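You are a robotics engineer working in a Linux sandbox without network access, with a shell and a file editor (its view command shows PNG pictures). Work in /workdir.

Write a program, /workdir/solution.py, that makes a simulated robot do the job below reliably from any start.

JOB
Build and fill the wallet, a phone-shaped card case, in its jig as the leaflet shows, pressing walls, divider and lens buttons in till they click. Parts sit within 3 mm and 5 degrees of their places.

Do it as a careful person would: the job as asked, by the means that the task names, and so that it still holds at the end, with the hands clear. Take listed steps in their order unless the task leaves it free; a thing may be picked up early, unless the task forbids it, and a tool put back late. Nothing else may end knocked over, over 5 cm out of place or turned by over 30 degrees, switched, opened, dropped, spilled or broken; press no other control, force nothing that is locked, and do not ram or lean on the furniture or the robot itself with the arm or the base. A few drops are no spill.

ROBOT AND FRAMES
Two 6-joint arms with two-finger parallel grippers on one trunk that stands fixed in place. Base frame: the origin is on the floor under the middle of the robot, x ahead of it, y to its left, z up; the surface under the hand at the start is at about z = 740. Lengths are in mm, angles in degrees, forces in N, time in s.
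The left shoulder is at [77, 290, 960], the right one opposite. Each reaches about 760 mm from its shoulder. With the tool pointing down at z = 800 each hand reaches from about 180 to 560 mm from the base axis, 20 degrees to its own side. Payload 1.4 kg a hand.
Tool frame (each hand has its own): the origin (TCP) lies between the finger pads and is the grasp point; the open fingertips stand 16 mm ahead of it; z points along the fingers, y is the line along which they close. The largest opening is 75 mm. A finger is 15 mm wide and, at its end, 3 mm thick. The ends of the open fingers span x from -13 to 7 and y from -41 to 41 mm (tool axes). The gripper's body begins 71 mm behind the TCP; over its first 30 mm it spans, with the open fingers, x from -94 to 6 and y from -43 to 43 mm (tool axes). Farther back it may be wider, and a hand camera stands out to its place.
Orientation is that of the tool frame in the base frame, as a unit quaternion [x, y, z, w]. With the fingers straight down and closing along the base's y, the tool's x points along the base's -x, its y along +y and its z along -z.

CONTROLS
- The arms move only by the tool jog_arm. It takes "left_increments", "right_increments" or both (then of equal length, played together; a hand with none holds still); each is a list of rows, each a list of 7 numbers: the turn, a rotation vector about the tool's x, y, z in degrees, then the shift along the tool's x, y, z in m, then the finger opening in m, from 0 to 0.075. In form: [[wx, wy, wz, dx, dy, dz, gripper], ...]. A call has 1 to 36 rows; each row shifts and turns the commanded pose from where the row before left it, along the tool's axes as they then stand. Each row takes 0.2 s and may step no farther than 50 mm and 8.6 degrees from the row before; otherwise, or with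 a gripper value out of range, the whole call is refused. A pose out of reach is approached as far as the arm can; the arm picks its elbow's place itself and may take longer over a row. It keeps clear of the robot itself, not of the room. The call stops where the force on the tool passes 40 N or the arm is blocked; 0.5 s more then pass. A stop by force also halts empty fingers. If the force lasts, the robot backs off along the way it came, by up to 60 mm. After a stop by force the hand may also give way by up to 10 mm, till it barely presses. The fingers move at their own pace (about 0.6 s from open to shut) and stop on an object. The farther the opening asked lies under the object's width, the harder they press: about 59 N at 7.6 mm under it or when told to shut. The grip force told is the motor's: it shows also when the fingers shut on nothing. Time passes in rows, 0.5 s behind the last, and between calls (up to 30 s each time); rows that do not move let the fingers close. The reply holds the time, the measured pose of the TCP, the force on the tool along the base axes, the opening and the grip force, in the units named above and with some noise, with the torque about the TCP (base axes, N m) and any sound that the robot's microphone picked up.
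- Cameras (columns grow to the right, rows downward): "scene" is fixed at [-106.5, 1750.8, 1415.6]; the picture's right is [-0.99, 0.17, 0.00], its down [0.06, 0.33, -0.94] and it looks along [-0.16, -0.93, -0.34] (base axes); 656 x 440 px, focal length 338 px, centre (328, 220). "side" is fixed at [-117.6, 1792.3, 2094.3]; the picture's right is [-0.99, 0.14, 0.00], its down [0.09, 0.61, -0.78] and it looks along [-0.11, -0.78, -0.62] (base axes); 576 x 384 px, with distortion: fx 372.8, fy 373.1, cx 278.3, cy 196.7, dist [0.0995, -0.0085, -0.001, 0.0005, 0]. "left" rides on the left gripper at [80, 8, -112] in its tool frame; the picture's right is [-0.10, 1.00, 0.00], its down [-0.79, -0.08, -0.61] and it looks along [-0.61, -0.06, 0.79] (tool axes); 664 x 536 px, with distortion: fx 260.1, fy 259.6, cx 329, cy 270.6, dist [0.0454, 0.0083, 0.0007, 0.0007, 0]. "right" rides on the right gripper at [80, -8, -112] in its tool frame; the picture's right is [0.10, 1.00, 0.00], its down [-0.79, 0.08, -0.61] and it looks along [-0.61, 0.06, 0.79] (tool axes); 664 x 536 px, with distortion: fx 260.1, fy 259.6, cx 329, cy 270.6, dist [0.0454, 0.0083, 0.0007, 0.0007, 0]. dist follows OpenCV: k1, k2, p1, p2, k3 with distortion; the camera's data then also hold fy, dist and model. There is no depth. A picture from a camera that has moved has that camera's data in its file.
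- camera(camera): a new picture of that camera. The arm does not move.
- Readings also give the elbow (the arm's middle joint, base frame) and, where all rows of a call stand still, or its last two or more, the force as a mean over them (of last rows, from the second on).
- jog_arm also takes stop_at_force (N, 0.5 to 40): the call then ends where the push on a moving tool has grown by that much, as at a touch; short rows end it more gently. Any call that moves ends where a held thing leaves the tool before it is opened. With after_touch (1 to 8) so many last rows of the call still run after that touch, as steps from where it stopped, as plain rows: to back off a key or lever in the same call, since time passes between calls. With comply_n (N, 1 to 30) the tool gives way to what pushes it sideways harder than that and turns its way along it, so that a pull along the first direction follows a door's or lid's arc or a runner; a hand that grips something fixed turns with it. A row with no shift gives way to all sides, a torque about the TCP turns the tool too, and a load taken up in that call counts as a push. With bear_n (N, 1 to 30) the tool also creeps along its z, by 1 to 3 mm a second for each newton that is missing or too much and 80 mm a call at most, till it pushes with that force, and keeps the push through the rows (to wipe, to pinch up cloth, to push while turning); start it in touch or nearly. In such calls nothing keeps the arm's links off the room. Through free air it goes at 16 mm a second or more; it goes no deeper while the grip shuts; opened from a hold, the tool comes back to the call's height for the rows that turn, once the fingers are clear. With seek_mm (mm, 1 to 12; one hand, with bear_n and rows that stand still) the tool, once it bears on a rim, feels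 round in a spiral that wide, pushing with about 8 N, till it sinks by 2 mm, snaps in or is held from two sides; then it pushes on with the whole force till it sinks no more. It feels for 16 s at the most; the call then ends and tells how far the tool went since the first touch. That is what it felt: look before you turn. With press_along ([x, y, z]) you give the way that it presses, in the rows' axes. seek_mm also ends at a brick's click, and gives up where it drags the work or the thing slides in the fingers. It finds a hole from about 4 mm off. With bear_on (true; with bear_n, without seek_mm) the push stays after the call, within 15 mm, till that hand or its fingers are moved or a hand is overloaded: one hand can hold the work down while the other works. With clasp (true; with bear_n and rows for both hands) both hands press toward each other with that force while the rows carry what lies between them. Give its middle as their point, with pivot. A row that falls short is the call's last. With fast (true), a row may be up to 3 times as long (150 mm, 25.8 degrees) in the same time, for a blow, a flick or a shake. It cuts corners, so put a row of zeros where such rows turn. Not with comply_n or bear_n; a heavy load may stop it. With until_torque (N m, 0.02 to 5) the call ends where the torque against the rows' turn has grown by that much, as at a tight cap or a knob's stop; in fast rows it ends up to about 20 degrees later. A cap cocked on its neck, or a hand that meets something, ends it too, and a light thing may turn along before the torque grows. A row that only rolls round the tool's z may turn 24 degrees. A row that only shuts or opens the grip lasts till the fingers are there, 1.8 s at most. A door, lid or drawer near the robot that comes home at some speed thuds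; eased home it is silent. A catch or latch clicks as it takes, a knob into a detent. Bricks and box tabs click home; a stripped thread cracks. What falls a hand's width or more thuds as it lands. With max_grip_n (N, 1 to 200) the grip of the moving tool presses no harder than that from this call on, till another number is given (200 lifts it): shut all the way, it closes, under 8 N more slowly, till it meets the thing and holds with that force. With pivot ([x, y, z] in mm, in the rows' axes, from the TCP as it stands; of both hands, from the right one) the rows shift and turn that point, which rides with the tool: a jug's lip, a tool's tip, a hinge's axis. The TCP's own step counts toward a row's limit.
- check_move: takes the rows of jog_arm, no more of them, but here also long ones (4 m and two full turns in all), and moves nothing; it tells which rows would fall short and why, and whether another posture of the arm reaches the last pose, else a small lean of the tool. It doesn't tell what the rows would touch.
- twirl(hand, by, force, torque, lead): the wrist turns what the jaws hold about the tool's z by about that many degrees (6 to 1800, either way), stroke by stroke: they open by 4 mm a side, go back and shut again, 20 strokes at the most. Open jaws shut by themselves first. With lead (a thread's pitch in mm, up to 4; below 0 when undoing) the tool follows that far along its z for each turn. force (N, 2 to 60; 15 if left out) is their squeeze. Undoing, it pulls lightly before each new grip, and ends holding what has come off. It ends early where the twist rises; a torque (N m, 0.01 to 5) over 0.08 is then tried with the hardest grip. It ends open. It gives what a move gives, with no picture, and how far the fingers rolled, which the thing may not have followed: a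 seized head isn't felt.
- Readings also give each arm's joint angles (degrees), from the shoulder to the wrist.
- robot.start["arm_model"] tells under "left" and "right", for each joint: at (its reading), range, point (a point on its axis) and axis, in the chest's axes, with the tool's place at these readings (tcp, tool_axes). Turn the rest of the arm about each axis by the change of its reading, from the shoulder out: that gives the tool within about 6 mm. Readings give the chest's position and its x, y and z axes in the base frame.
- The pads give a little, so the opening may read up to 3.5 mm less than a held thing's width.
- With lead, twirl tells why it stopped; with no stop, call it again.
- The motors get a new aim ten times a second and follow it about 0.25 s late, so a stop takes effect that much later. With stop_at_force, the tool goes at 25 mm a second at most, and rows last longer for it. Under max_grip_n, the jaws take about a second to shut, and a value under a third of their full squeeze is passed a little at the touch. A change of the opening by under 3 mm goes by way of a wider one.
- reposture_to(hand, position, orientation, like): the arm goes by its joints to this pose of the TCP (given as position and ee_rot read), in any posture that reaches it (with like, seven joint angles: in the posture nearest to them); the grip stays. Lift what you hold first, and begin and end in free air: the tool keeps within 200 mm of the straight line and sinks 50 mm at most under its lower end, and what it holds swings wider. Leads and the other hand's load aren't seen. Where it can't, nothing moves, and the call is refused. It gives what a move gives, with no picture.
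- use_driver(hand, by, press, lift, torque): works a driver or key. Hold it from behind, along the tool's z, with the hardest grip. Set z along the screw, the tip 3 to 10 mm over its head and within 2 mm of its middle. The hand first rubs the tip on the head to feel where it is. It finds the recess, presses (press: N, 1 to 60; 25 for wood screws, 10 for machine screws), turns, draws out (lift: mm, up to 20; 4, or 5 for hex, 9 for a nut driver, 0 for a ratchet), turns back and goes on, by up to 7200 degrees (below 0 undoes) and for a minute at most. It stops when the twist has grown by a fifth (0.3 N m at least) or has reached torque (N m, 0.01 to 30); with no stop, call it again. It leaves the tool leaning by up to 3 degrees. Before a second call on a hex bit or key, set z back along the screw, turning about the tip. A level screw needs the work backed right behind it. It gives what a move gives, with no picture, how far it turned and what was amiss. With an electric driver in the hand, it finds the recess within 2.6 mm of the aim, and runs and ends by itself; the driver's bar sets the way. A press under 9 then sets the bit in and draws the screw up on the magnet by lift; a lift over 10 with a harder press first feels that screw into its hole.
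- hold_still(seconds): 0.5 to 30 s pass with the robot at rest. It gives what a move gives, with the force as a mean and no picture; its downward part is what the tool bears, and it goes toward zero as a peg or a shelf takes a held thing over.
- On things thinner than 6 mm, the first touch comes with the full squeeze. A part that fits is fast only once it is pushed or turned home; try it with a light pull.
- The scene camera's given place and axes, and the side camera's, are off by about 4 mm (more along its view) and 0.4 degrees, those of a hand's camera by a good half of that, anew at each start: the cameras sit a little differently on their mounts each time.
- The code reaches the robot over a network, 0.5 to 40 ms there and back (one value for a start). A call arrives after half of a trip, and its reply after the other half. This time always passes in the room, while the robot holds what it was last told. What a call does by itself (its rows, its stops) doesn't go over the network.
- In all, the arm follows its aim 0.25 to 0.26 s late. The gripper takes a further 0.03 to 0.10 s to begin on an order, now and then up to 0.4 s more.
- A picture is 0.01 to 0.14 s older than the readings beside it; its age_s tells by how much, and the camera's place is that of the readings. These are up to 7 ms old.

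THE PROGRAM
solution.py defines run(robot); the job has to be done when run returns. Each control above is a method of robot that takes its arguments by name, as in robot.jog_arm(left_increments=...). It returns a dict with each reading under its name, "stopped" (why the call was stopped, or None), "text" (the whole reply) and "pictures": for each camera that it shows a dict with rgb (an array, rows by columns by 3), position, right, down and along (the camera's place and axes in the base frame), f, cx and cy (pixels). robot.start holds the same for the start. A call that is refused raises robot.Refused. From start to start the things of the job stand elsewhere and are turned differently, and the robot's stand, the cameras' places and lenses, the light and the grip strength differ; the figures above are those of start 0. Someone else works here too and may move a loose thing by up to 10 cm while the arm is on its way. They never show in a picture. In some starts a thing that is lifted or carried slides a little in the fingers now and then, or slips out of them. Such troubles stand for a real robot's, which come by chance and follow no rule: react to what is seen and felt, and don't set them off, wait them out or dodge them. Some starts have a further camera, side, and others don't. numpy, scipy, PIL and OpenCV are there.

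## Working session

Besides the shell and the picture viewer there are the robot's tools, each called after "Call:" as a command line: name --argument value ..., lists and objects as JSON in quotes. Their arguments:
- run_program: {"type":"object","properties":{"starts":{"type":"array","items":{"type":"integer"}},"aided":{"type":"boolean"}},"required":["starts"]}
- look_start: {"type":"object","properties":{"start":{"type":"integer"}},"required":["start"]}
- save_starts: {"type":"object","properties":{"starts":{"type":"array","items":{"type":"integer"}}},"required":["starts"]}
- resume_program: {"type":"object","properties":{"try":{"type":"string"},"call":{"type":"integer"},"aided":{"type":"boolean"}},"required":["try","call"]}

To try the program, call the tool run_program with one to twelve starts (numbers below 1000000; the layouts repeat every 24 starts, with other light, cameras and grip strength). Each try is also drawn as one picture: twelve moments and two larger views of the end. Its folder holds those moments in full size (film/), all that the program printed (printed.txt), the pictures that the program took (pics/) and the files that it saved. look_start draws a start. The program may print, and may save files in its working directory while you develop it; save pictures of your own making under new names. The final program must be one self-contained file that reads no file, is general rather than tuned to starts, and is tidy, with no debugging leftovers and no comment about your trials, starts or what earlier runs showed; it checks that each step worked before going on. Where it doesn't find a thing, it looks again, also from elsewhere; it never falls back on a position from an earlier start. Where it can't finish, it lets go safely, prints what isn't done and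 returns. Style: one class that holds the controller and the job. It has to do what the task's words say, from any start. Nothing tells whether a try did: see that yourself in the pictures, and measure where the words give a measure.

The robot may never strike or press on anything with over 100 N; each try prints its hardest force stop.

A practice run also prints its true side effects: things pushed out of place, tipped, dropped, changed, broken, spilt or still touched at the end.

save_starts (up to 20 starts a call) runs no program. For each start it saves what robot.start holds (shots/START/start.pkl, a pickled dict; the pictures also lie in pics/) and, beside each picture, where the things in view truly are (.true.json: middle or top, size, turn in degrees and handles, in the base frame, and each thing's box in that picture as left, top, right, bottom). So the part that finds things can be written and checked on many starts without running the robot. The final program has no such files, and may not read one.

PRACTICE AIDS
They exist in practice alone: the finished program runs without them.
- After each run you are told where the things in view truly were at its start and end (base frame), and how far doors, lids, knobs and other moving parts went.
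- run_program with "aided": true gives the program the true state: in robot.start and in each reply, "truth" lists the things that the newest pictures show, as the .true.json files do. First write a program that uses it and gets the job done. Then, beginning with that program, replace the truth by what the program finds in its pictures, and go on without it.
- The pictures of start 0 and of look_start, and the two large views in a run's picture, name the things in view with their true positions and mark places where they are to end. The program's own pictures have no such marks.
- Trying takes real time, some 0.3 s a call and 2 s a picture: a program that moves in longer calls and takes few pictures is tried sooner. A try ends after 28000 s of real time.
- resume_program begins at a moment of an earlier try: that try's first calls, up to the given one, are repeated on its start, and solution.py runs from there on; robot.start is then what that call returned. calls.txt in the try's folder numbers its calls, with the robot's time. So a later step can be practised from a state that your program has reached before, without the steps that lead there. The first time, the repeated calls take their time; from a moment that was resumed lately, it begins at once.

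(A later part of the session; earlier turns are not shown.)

View /tmp/a.png

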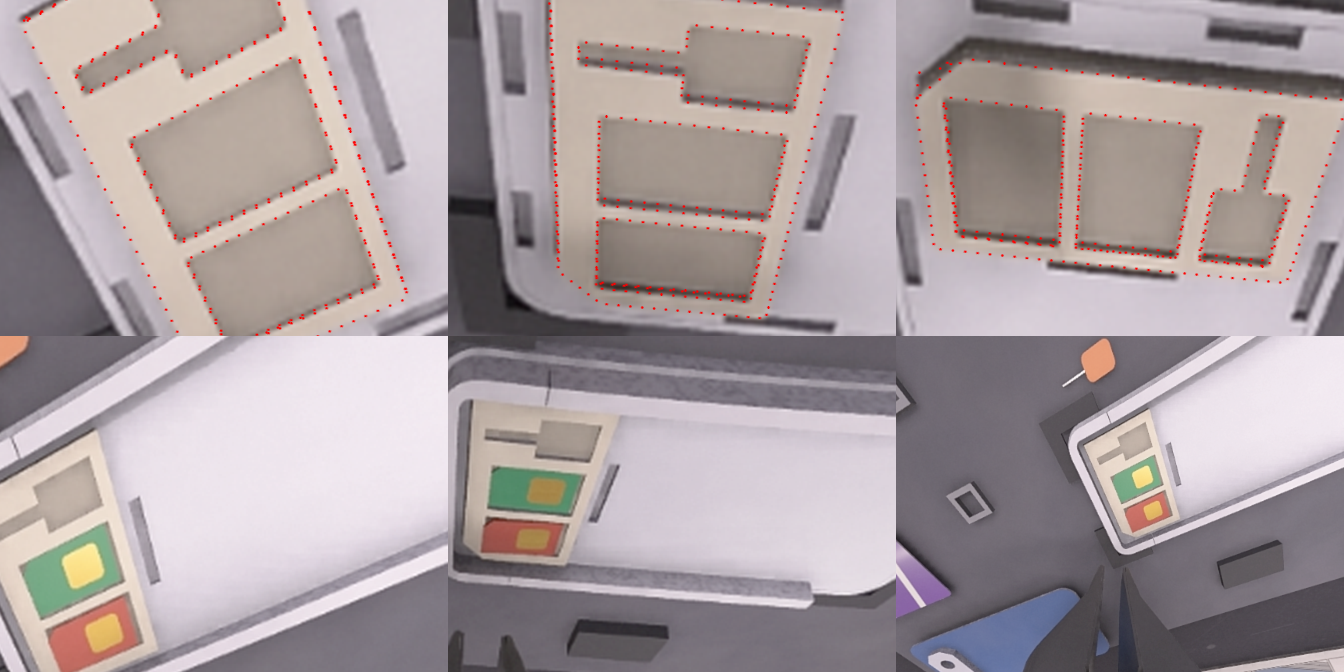

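```bash
cd /workdir && wc -l src/*.py dev/*.py && cat dev/mk.sh && cat src/a_geom.py src/b_parts.py
```

```text
   187 src/a_geom.py
   101 src/b_parts.py
   218 src/c_vision.py
   130 src/d_arm.py
   114 src/d_grasp.py
   300 src/e_ctrl.py
   167 src/f_plan.py
   241 src/g_job.py
    10 dev/aims.py
    69 dev/ba.py
    47 dev/base.py
    19 dev/e1.py
    21 dev/e10.py
    49 dev/e11.py
    18 dev/e12.py
    33 dev/e13.py
    21 dev/e2.py
    33 dev/e3.py
    15 dev/e4.py
    16 dev/e5.py
    29 dev/e6.py
    20 dev/e7.py
    40 dev/e8.py
    13 dev/e9.py
    35 dev/fitparts.py
    48 dev/fitparts2.py
    10 dev/fits.py
    32 dev/geo0.py
    15 dev/geo1.py
   101 dev/h.py
    34 dev/kin.py
    45 dev/lib.py
    13 dev/mont.py
    17 dev/planall.py
     5 dev/sheet.py
    14 dev/truthy.py
   190 dev/vis.py
  2470 total
#!/bin/bash
# usage: dev/mk.sh [experiment.py]
cd /workdir
if [ -n "$1" ]; then cat src/*.py dev/h.py "$@" > solution.py; else cat src/*.py > solution.py; fi
python3 -m py_compile solution.py && wc -l solution.py
"""Builds and fills the card case wallet with two soft arms.

Lengths are in mm and angles in degrees. Poses are 4 x 4 matrices. Unless a name says
otherwise they are in the board's frame: x along the parts board toward its cards, y across
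it toward the leaflet, z the height over the floor.

The joint readings are some degrees off, so the hand cameras do the measuring: each picture
is located by the edges of the board, and each part by its own edges in those pictures.
"""
import itertools
from types import SimpleNamespace as Record

import cv2
import numpy as np
from scipy.optimize import linprog
from scipy.spatial.distance import cdist
from scipy.spatial.transform import Rotation


# ---------------------------------------------------------------- poses

def rot(v):
    return cv2.Rodrigues(np.radians(np.asarray(v, float)))[0]


def rotvec(T):
    return np.degrees(cv2.Rodrigues(np.ascontiguousarray(T[:3, :3]))[0].ravel())


def frame(p=(0, 0, 0), R=np.eye(3)):
    T = np.eye(4)
    T[:3, :3], T[:3, 3] = R, p
    return T


def shift(x=0, y=0, z=0):
    return frame((x, y, z))


def turn(x=0, y=0, z=0):
    return frame(R=rot((x, y, z)))


def inv(T):
    return frame(-T[:3, :3].T @ T[:3, 3], T[:3, :3].T)


def apply(T, points):
    return np.asarray(points, float) @ T[:3, :3].T + T[:3, 3]


def norm(v):
    return np.linalg.norm(v, axis=-1)


def unit(v):
    return v / (norm(v)[..., None] + 1e-12)


def nudge(T, d):
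    """T shifted by d[:3] and turned about its own origin by d[3:], both in the outer axes."""
    return frame(T[:3, 3] + d[:3], rot(d[3:]) @ T[:3, :3])


def offset(T, T0):
    """The nudge that takes T0 to T."""
    return np.r_[T[:3, 3] - T0[:3, 3], rotvec(T[:3, :3] @ T0[:3, :3].T)]


def near(T, T0, mm, degrees):
    d = offset(T, T0)
    return norm(d[:3]) <= mm and norm(d[3:]) <= degrees


def lean(T):
    """The angle between a pose's z and the vertical."""
    return np.degrees(np.arccos(np.clip(T[2, 2], -1, 1)))


def heading(T):
    return np.degrees(np.arctan2(T[1, 0] - T[0, 1], T[0, 0] + T[1, 1]))


# ---------------------------------------------------------------- shapes

def arc(x, y, r, start, end, n=5):
    a = np.radians(np.linspace(start, end, n + 1))
    return np.c_[x + r * np.cos(a), y + r * np.sin(a)]


def box(x, y, w, h, r=0, n=5):
    """A rectangle about (x, y); r rounds its corners in n steps."""
    corners = enumerate(((1, -1), (1, 1), (-1, 1), (-1, -1)))
    return np.vstack([arc(x + i * (w / 2 - r), y + j * (h / 2 - r), r, 90 * k - 90, 90 * k, n if r else 0)
                      for k, (i, j) in corners])


def notched(x, y, w, h, cut, side=1):
    """A rectangle with one corner cut off."""
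    w, h = w / 2, h / 2
    return np.array([(w, -h), (w, h - cut), (w - cut, h), (-w, h), (-w, -h)]) * (1, side) + (x, y)


def disc(x, y, r):
    return arc(x, y, r, 0, 360, 20)[:-1]


def make_shape(*layers, pitch=2.0):
    """A rigid thing of layers (outlines, bottom, top, colour), with points along all its edges."""
    shape = Record(layers=[])
    points, along = [], []
    for rings, z0, z1, colour in layers:
        start = np.vstack(rings)
        run = np.vstack([np.roll(r, -1, 0) - r for r in rings])
        before = np.vstack([r - np.roll(r, 1, 0) for r in rings])
        shape.layers.append(Record(start=start, run=run, colour=np.array(colour, float),
                                   lo=np.r_[start.min(0), z0], hi=np.r_[start.max(0), z1]))
        for p, d, b in zip(start, run, before):
            n = norm(d) / pitch
            n = max(1, round(min(n, 20 + n / 3)))
            for z in (z0, z1) if z1 - z0 > 1.2 else (z1,):
                points += [(*(p + d * (i + .5) / n), z) for i in range(n)]
                along += [(*unit(d), 0)] * n
            if z1 - z0 > 2 and unit(d) @ unit(b) < .8:
                n = max(1, round((z1 - z0) / pitch))
                points += [(*p, z0 + (z1 - z0) * (i + .5) / n) for i in range(n)]
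                along += [(0, 0, 1)] * n
    shape.points, shape.along = np.array(points), np.array(along, float)
    shape.lo = np.min([layer.lo for layer in shape.layers], 0)
    shape.hi = np.max([layer.hi for layer in shape.layers], 0)
    return shape


def cast(shape, origin, rays, depth):
    """Shortens depth to where each ray meets the shape; gives those rays' mask, colours and normals."""
    hit, colours, normals = np.zeros(len(rays), bool), np.zeros_like(rays), np.zeros_like(rays)
    per = 1 / np.where(np.abs(rays) < 1e-9, 1e-9, rays)

    def crossing(bounds, k):
        a, b = (bounds.lo - origin - .01) * per[k], (bounds.hi - origin + .01) * per[k]
        enter, leave = np.minimum(a, b).max(1), np.maximum(a, b).min(1)
        return k[(enter <= leave) & (enter < depth[k]) & (leave > 0)]

    some = crossing(shape, np.arange(len(rays)))
    for layer in shape.layers if len(some) else ():
        k = crossing(layer, some)
        if not len(k):
            continue
        d, e, w = rays[k], layer.run, layer.start - origin[:2]
        across = d[:, :1] * e[:, 1] - d[:, 1:2] * e[:, 0]
        across[np.abs(across) < 1e-12] = 1e-12
        side = (w[:, 0] * e[:, 1] - w[:, 1] * e[:, 0]) / across
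        share = (w[:, 0] * d[:, 1:2] - w[:, 1] * d[:, :1]) / across
        on = (share >= 0) & (share < 1)
        cap = (np.where(d[:, 2] < 0, layer.hi[2], layer.lo[2]) - origin[2]) * per[k, 2]
        cap[((on & (side > cap[:, None])).sum(1) % 2 == 0) | (cap <= 0)] = np.inf
        z = origin[2] + side * d[:, 2:]
        side = np.where(on & (z >= layer.lo[2]) & (z <= layer.hi[2]) & (side > 0), side, np.inf)
        facing = np.c_[unit(e[side.argmin(1)])[:, ::-1] * (1, -1), np.zeros(len(k))]
        facing[cap <= side.min(1)] = (0, 0, 1)
        facing *= -np.sign((facing * d).sum(1))[:, None]
        first = np.minimum(cap, side.min(1))
        nearer = first < depth[k]
        k = k[nearer]
        depth[k], colours[k], normals[k], hit[k] = first[nearer], layer.colour, facing[nearer], True
    return hit, colours, normals


def clearance(shape, points, limit=15.):
    """How far each point lies outside the shape (below 0: inside), up to limit."""
    out = np.full(len(points), limit)
    some = np.flatnonzero(((points > shape.lo - limit) & (points < shape.hi + limit)).all(1))
    for layer in shape.layers if len(some) else ():
        k = some[((points[some] > layer.lo - limit) & (points[some] < layer.hi + limit)).all(1)]
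        if not len(k):
            continue
        w, e = points[k, None, :2] - layer.start, layer.run
        share = np.clip((w * e).sum(2) / (e * e).sum(1), 0, 1)
        flat = norm(w - share[..., None] * e).min(1)
        spans = (w[..., 1] < 0) != (w[..., 1] < e[:, 1])
        left = (e[:, 0] * w[..., 1] > e[:, 1] * w[..., 0]) == (e[:, 1] > 0)
        flat[(spans & left).sum(1) % 2 == 1] *= -1
        high = np.maximum(layer.lo[2] - points[k, 2], points[k, 2] - layer.hi[2])
        apart = np.where((flat > 0) & (high > 0), np.hypot(flat, high), np.maximum(flat, high))
        out[k] = np.minimum(out[k], apart)
    return out



# ---------------------------------------------------------------- the kit

TABLE, GREY, DARK, WHITE = (42, 42, 46), (80, 80, 88), (55, 55, 58), (215, 215, 220)
TABLE_Z, BOARD_Z, BACK_Z, STAND_Z = 740., 749., 753.4, 756.
WALL, WALL_HEIGHT, TAB, TAB_HEIGHT = 4.4, 7.8, 2.4, 2.4
OUTLINE = box(0, 0, 162.2, 76.2, 11)


def board_shape():
    corner = np.array([(89.6, 46.6), (59, 46.6), (59, 38.3), (81.3, 38.3), (81.3, 16), (89.6, 16)])
    racks = [[box(-205.2, y, 115.2, 10.5), box(-237.2, y, 20.5, 3.1), box(-173.2, y, 20.5, 3.1)] for y in (92, 52)]
    racks += [[box(-205.2, 12, 69.1, 10.5), box(-205.2, 12, 22.5, 3.1)],
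              [box(-245.3, -68, 30.6, 79)], [box(-175.2, -68, 30.6, 79)]]
    return make_shape(([box(0, 0, 619.4, 248.4)], TABLE_Z, BOARD_Z, GREY),
                      *[([corner * sides], BOARD_Z, 752.5, DARK) for sides in itertools.product((-1, 1), repeat=2)],
                      *[(rings, BOARD_Z, 754, DARK) for rings in racks],
                      *[([box(150.1, y, 18.1, 18.1), box(150.1, y, 12, 12)], BOARD_Z, 754, (125, 125, 130))
                        for y in (-30, -85)])


def back_shape():
    slots = [box(x, y, 20.5, 3.1) for x in (-32, 32) for y in (-34.3, 34.3)]
    slots += [box(-77.3, 0, 3.1, 32.4), box(77.3, 15, 3.1, 12.4), box(77.3, -15, 3.1, 12.4), box(31, 0, 3.1, 22.5)]
    return make_shape(([OUTLINE, *slots, notched(54, 0, 36.7, 58.7, 7.2)], 750.8, BACK_Z, WHITE),
                      ([box(54, 0, 40, 62)], 750.7, 750.8, (175, 175, 180)),
                      ([OUTLINE], BOARD_Z, 750.7, (135, 135, 140)))


def insert_shape():
    outline = notched(0, 0, 36.1, 58.1, 7.2)
    pin = np.array([(-14.7, -25.3), (.7, -25.3), (.7, -21.25), (14.5, -21.25), (14.5, -17.95), (.7, -17.95),
                    (.7, -13.9), (-14.7, -13.9)])
    return make_shape(([outline, box(-1.5, 17, 26.4, 16.4), box(-1.5, -2.05, 26.4, 16.4), pin], 4.7, 6, (215, 195, 160)),
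                      ([box(0, -1, 32, 53)], 4.6, 4.7, (160, 142, 112)), ([outline], 0, 4.6, (215, 195, 160)))


def sim_shape(colour):
    return make_shape(([notched(0, 0, 25, 15, 3, -1)], 0, .8, colour))


def pin_shape():
    return make_shape(([box(0, 0, 14, 10, 2.5, 3)], 0, 2.4, (225, 110, 45)), ([box(13, 0, 12, 1.2)], .6, 1.7, (180, 180, 185)))


def card_shape(colour):
    return make_shape(([box(0, 0, 85.6, 54, 3, 3)], 0, .8, colour))


def cover_shape():
    holes = [disc(56, y, 5.8) for y in (-12, 12)]
    return make_shape(([OUTLINE], 0, 4, (50, 80, 140)), ([box(56, 0, 26, 54, 7, 1), *holes], 4, 10, (170, 170, 178)))


def strip_shape(length, height, tabs):
    return make_shape(([box(0, 0, length, WALL)], 0, height, WHITE),
                      ([box(x, 0, size, TAB) for x, size in tabs], -TAB_HEIGHT, 0, WHITE))


def end_wall_shape(colour, tabs, shelf=0):
    """Along x like a strip, with its arms toward +y."""
    w, r, t = 36.55, 9.2, WALL
    ring = np.vstack([(w, 22.3), (w - t, 22.3), arc(w - r, r - t / 2, r - t, 0, -90, 3),
                      arc(r - w, r - t / 2, r - t, -90, -180, 3), (t - w, 22.3), (-w, 22.3),
                      arc(r - w, r - t / 2, r, 180, 270, 3), arc(w - r, r - t / 2, r, 270, 360, 3)])
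    layers = [([ring], 0, WALL_HEIGHT, colour), ([box(x, 0, size, TAB) for x, size in tabs], -TAB_HEIGHT, 0, colour)]
    if shelf:
        layers.append(([box(0, (shelf + t / 2) / 2, 2 * (w - t), shelf - t / 2)], 0, 5.7, colour))
    return make_shape(*layers)


def lens_shape():
    return make_shape(([disc(0, 0, 5.7)], 7, 7.05, (40, 70, 130)), ([disc(0, 0, 8.45)], 0, 7, (32, 32, 35)),
                      ([disc(0, 0, 5.3)], -4, 0, WHITE))


def make_parts():
    """The parts in the leaflet's order, each with its seat and, where it has one, its stand on the board."""
    def part(name, kind, shape, seat, stand=None):
        pose = None if stand is None else shift(*stand[:2], STAND_Z) @ turn(z=stand[2])
        return Record(name=name, kind=kind, shape=shape, seat=seat, pose=pose, on_stand=bool(stand), landmark=bool(stand),
                      views=[], done=False)

    long_wall, lens = strip_shape(109, WALL_HEIGHT, ((-32, 19.8), (32, 19.8))), lens_shape()
    return [part('insert', 'insert', insert_shape(), shift(54, 0, 750.8), (0, 84, 90)),
            part('eject pin', 'pin', pin_shape(), shift(47, -19.6, 755.5), (51.4, -88, 0)),
            part('green sim', 'sim', sim_shape((50, 140, 80)), shift(52.5, -2.05, 755.5), (0, -88, 0)),
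            part('red sim', 'sim', sim_shape((185, 60, 50)), shift(52.5, 17, 755.5), (-55, -88, 0)),
            part('divider', 'strip', strip_shape(63, 6, ((0, 21.8),)), shift(31, 0, BACK_Z) @ turn(z=90)),
            part('far long wall', 'strip', long_wall, shift(0, 34.3, BACK_Z)),
            part('near long wall', 'strip', long_wall, shift(0, -34.3, BACK_Z)),
            part('grey end wall', 'end', end_wall_shape((135, 135, 142), ((0, 31.7),), 14.3),
                 shift(-77.3, 0, BACK_Z) @ turn(z=-90)),
            part('white end wall', 'end', end_wall_shape(WHITE, ((-15, 11.7), (15, 11.7))),
                 shift(77.3, 0, BACK_Z) @ turn(z=90)),
            part('yellow card', 'card', card_shape((220, 175, 50)), shift(-17, 0, BACK_Z), (250, -92, 0)),
            part('purple card', 'card', card_shape((115, 60, 155)), shift(-17, 0, BACK_Z + .8), (250, -12, 0)),
            part('cover', 'cover', cover_shape(), shift(0, 0, BACK_Z + WALL_HEIGHT), (203, 80, 0)),
            part('far lens', 'lens', lens, shift(56, 12, BACK_Z + WALL_HEIGHT + 10)),
            part('near lens', 'lens', lens, shift(56, -12, BACK_Z + WALL_HEIGHT + 10))]
```

```bash
cd /workdir && cat src/c_vision.py
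```

```text
# ---------------------------------------------------------------- pictures

def make_view(picture):
    """A picture with its lens; read is where the joints put the camera, pose where it truly is."""
    rgb = picture['rgb']
    axes = np.array([picture['right'], picture['down'], picture['along']]).T
    read = frame(picture['position'], Rotation.from_matrix(axes).as_matrix())
    lens = np.array([[picture['f'], 0, picture['cx']], [0, picture.get('fy', picture['f']), picture['cy']], [0, 0, 1]])
    return Record(rgb=rgb, image=cv2.GaussianBlur(rgb.astype(np.float32), (0, 0), .6), lens=lens,
                  dist=np.array(picture.get('dist', np.zeros(5)), float), size=np.array(rgb.shape[1::-1]),
                  hidden=np.zeros(rgb.shape[:2], np.uint8), read=read, pose=read, trust=0.)


def project(view, points, pose=None):
    q = apply(inv(view.pose if pose is None else pose), points)
    z = np.maximum(q[..., 2], 1e-3)
    x, y = np.clip(q[..., 0] / z, -2, 2), np.clip(q[..., 1] / z, -2, 2)
    k1, k2, p1, p2, k3 = view.dist
    r = x * x + y * y
    gain = np.maximum(1 + r * (k1 + r * (k2 + r * k3)), .7)
    x, y = x * gain + 2 * p1 * x * y + p2 * (r + 2 * x * x), y * gain + p1 * (r + 2 * y * y) + 2 * p2 * x * y
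    return np.stack([x * view.lens[0, 0] + view.lens[0, 2], y * view.lens[1, 1] + view.lens[1, 2]], -1)


def rays_at(view, pixels):
    q = cv2.undistortPoints(np.asarray(pixels, float).reshape(-1, 1, 2), view.lens, view.dist).reshape(-1, 2)
    return unit(np.c_[q, np.ones(len(q))] @ view.pose[:3, :3].T)


def on_plane(view, pixels, z):
    rays, origin = rays_at(view, pixels), view.pose[:3, 3]
    return origin + rays * ((z - origin[2]) / np.minimum(rays[:, 2], -1e-3))[:, None]


def sample(image, pixels):
    """The image at a two-dimensional array of pixels."""
    return cv2.remap(image, pixels.astype(np.float32), None, cv2.INTER_CUBIC, borderMode=cv2.BORDER_REPLICATE)


def hide_hand(view, camera, gap, own):
    """Marks what a hand covers; camera is the view's pose in that hand's frame."""
    hulls = [(np.array(hull) + (0, gap / 2, 0)) * (1, side, 1) for side, hull in itertools.product((-1, 1), FINGER)]
    if own:
        view.hidden[int(project(view, np.array((6., 0, -56)), camera)[1]):] = 1
    else:
        hulls += [BODY_POINTS[:48], BODY_POINTS[48:]]
    for hull in hulls:
        hull = hull[apply(inv(camera), hull)[:, 2] > 15]
        if len(hull) > 2:
            outline = cv2.convexHull(project(view, hull, camera).round().astype(np.int32))
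            cv2.fillConvexPoly(view.hidden, outline, 1)
            cv2.polylines(view.hidden, [outline], True, 1, 4 if own else 7)


def shows(view, pixels):
    q = np.clip(pixels.round().astype(int), 0, view.size - 1)
    return ((pixels > 4) & (pixels < view.size - 5)).all(-1) & (view.hidden[q[..., 1], q[..., 0]] == 0)


def trace(origin, rays, things):
    """For each ray: how far it gets, the colour that it should show, and the index of the thing that it meets."""
    depth, colour, who = np.full(len(rays), 1e6), np.tile(np.array(TABLE, float), (len(rays), 1)), np.full(len(rays), -1)
    for i, thing in enumerate(things):
        hit, colours, normals = cast(thing.shape, apply(inv(thing.pose), origin), rays @ thing.pose[:3, :3], depth)
        light = .55 + .45 * np.clip(normals[hit] @ thing.pose[2, :3], -.3, 1)
        colour[hit], who[hit] = colours[hit] * light[:, None], i
    return depth, colour, who


def edge_normals(view, points, along, pixels):
    return unit(project(view, points + .2 * along) - pixels)[:, ::-1] * (1, -1)


def visible_edges(view, thing, others, contrast=12):
    """The thing's edge points that the view should show (own frame), and the colour step across each."""
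    points = apply(thing.pose, thing.shape.points)
    pixels = project(view, points)
    k = np.flatnonzero(shows(view, pixels))
    step = np.zeros((0, 3))
    if len(k):
        across = .35 * edge_normals(view, points[k], thing.shape.along[k] @ thing.pose[:3, :3].T, pixels[k])
        rays = rays_at(view, np.vstack([pixels[k] + across, pixels[k] - across]))
        depth, colour, who = trace(view.pose[:3, 3], rays, [thing] + [t for t in others if t is not thing])
        far, step = norm(points[k] - view.pose[:3, 3]), colour[:len(k)] - colour[len(k):]
        good = (depth.reshape(2, -1).min(0) > far * .995 - 1.2) & (who.reshape(2, -1) == 0).any(0)
        good &= norm(step) > contrast
        k, step = k[good], step[good]
    return Record(points=thing.shape.points[k], along=thing.shape.along[k], step=step)


def match_edges(view, points, along, step, reach):
    """Looks across each edge point for its colour step. Gives the miss in pixels, the step's strength,
    and the pixels that the point moves across its edge for each mm along x, y and z."""
    pixels = project(view, points)
    across = edge_normals(view, points, along, pixels)
    at = np.arange(-np.ceil(reach) - 1.5, np.ceil(reach) + 1.6, .5)
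    line, aside = pixels[:, None] + at[:, None] * across[:, None], .8 * (across[:, ::-1] * (1, -1))[:, None]
    profile = sum(sample(view.image, line + i * aside) for i in (-1, 0, 1)) / 3
    profile = np.einsum('nkc,nc->nk', profile, unit(step))
    slope = profile[:, 2:] - profile[:, :-2]
    before, here, after, at = slope[:, :-2], slope[:, 1:-1], slope[:, 2:], at[2:-2]
    merit = np.minimum(here, .25 * norm(step)[:, None] + .2 * here) * np.exp(-.5 * (at / reach) ** 2)
    merit *= (here >= before) & (here >= after) & (here > 0)
    best = np.arange(len(points)), merit.argmax(1)
    found = merit[best] > 0
    miss = at[best[1]] + .25 * (before - after)[best] / np.minimum((before - 2 * here + after)[best], -1e-6)
    moves = np.stack([((project(view, points + .05 * e) - pixels) * across).sum(1) / .05 for e in np.eye(3)], 1)
    return miss * found, here[best] * found, moves


def stiffness(pose, mm, degrees):
    """The weight of a belief that a pose holds to so many mm and degrees, along and about its own axes."""
    axes = np.kron(np.eye(2), pose[:3, :3])
    return axes @ np.diag(np.r_[np.broadcast_to(mm, 3), np.broadcast_to(degrees, 3)] ** -2.) @ axes.T


def solve_edges(levers, miss, strength, moves, reach, belief, wish):
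    """The nudge that best closes the misses, drawn toward wish by belief; and how well each point then fits."""
    J = np.c_[moves, np.radians(np.cross(levers, moves))]
    d, clear = np.zeros(6), np.clip(strength / 12, 0, 1) ** 2
    for r in (1.8 * reach, 1.2 * reach, .85 * reach):
        w = clear * np.clip(1 - ((miss - J @ d) / r) ** 2, 0, 1) ** 2
        weight = J.T @ (J * w[:, None]) + belief
        d = np.linalg.solve(weight, J.T @ (w * miss) + belief @ wish)
    return d, np.clip(strength / 8, 0, 1) * np.exp(-.5 * ((miss - J @ d) / .6) ** 2), weight


def locate_camera(view, pose, guess, marks, things, reaches, belief):
    """Moves the camera from pose till the marks' edges fit. The result's trust tells how many of them do."""
    view = Record(**{**vars(view), 'pose': pose, 'trust': 0., 'weight': belief})
    for i, reach in enumerate(reaches):
        if i in (0, len(reaches) - 2):
            seen = [(t.pose, visible_edges(view, t, things)) for t in marks]
            points = np.vstack([apply(T, e.points) for T, e in seen])
            along = np.vstack([e.along @ T[:3, :3].T for T, e in seen])
            step = np.vstack([e.step for _, e in seen])
        if len(points) < 30:
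            return view
        miss, strength, moves = match_edges(view, points, along, step, reach)
        d, fits, view.weight = solve_edges(points - view.pose[:3, 3], miss, strength, -moves, reach,
                                           belief, offset(guess, view.pose))
        view.pose = nudge(view.pose, d)
    view.trust = np.average(fits, weights=np.minimum(norm(step), 100))
    return view


def fit_shape(shape, pose, views, others, reaches, belief, contrast=12):
    """Moves a shape from pose till its edges fit the views. The result's share tells how many of them do."""
    thing = Record(shape=shape, pose=pose, share=0., count=0, weight=belief)
    for i, reach in enumerate(reaches):
        if i % 3 == 0 or i == len(reaches) - 1:
            seen = [(v, visible_edges(v, thing, others, contrast)) for v in views]
            seen = [(v, e) for v, e in seen if len(e.points)]
        if not seen:
            thing.share = 0.
            return thing
        R = thing.pose[:3, :3]
        found = [match_edges(v, apply(thing.pose, e.points), e.along @ R.T, e.step, reach) for v, e in seen]
        levers = np.vstack([e.points for _, e in seen]) @ R.T
        d, fits, thing.weight = solve_edges(levers, *map(np.concatenate, zip(*found)), reach,
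                                            belief, offset(pose, thing.pose))
        thing.pose = nudge(thing.pose, d)
    thing.share = np.average(fits, weights=np.minimum(norm(np.vstack([e.step for _, e in seen])), 100))
    thing.count = fits.sum()
    return thing



def overhead(view, grid):
    """The view's colours at a grid of points, and which of these it shows."""
    pixels = project(view, grid)
    ahead = unit(grid - view.pose[:3, 3]) @ view.pose[:3, 2] > .45
    return sample(view.image, pixels), shows(view, pixels) & ahead


def level_grid(x, y, pitch, z):
    xs, ys = np.meshgrid(np.arange(*x, pitch), np.arange(*y, pitch))
    return np.dstack([xs, ys, np.full(xs.shape, float(z))])


def search_board(view, things, pitch=4.):
    """The shift and turn on the table that lay a plan of the things best on the view, and how alike they then are."""
    plan = level_grid((-330, 330), (-140, 140), pitch, BOARD_Z)
    above = np.array((0, 0, 1e5))
    plan = np.sqrt(trace(above, unit(plan.reshape(-1, 3) - above), things)[1]).reshape(plan.shape).astype(np.float32)
    plan, grid, best = cv2.GaussianBlur(plan, (0, 0), 1.5), level_grid((-640, 640), (-520, 520), pitch, BOARD_Z), (-1, None)
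    for angle in range(-180, 180, 4):
        colours, shown = overhead(view, apply(turn(z=angle), grid))
        colours[~shown] = GREY
        alike = cv2.matchTemplate(cv2.GaussianBlur(np.sqrt(np.abs(colours)), (0, 0), 1.5), plan, cv2.TM_CCOEFF)
        alike *= np.maximum(cv2.matchTemplate(np.sqrt(np.abs(colours)), plan, cv2.TM_CCOEFF_NORMED), 0)
        _, top, _, (i, j) = cv2.minMaxLoc(alike)
        if top > best[0]:
            best = top, turn(z=angle) @ shift(*grid[j, i, :2] + (330, 140))
    return best[1]


def search_camera(view, guess, spread, marks, things):
    """Locates the camera about a guess with this spread, from several beginnings where that is wide."""
    values, axes = np.linalg.eigh(spread)
    steps, view.pose = (axes * np.sqrt(values)).T, guess
    probes = on_plane(view, view.size * [(.25, .15), (.75, .15), (.25, .45), (.75, .45)], BOARD_Z)
    probes = guess[:3, 3] + unit(probes - guess[:3, 3]) * np.minimum(norm(probes - guess[:3, 3]), 500)[:, None]
    swing = np.array([(project(view, probes, nudge(guess, d)) - project(view, probes)).ravel() for d in steps]) / 2
    mix, pixels, _ = np.linalg.svd(swing, full_matrices=False)
    first = np.clip(2.5 * norm(pixels), 2.5, 18)
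    reaches = (*np.geomspace(first, 1.2, int(2 + 2.4 * np.log(first))), 1.2)
    beginnings = [np.zeros(6)]
    for size, step in zip(pixels[:3], mix.T @ steps):
        beginnings += [i * step for i in (-1.2, 1.2) if size > 4]
    best = None
    for d in beginnings:
        found = locate_camera(view, nudge(guess, d), guess, marks, things, reaches, np.linalg.inv(spread))
        best = found if best is None or found.trust > best.trust else best
        if best.trust > .65:
            break
    return best
```

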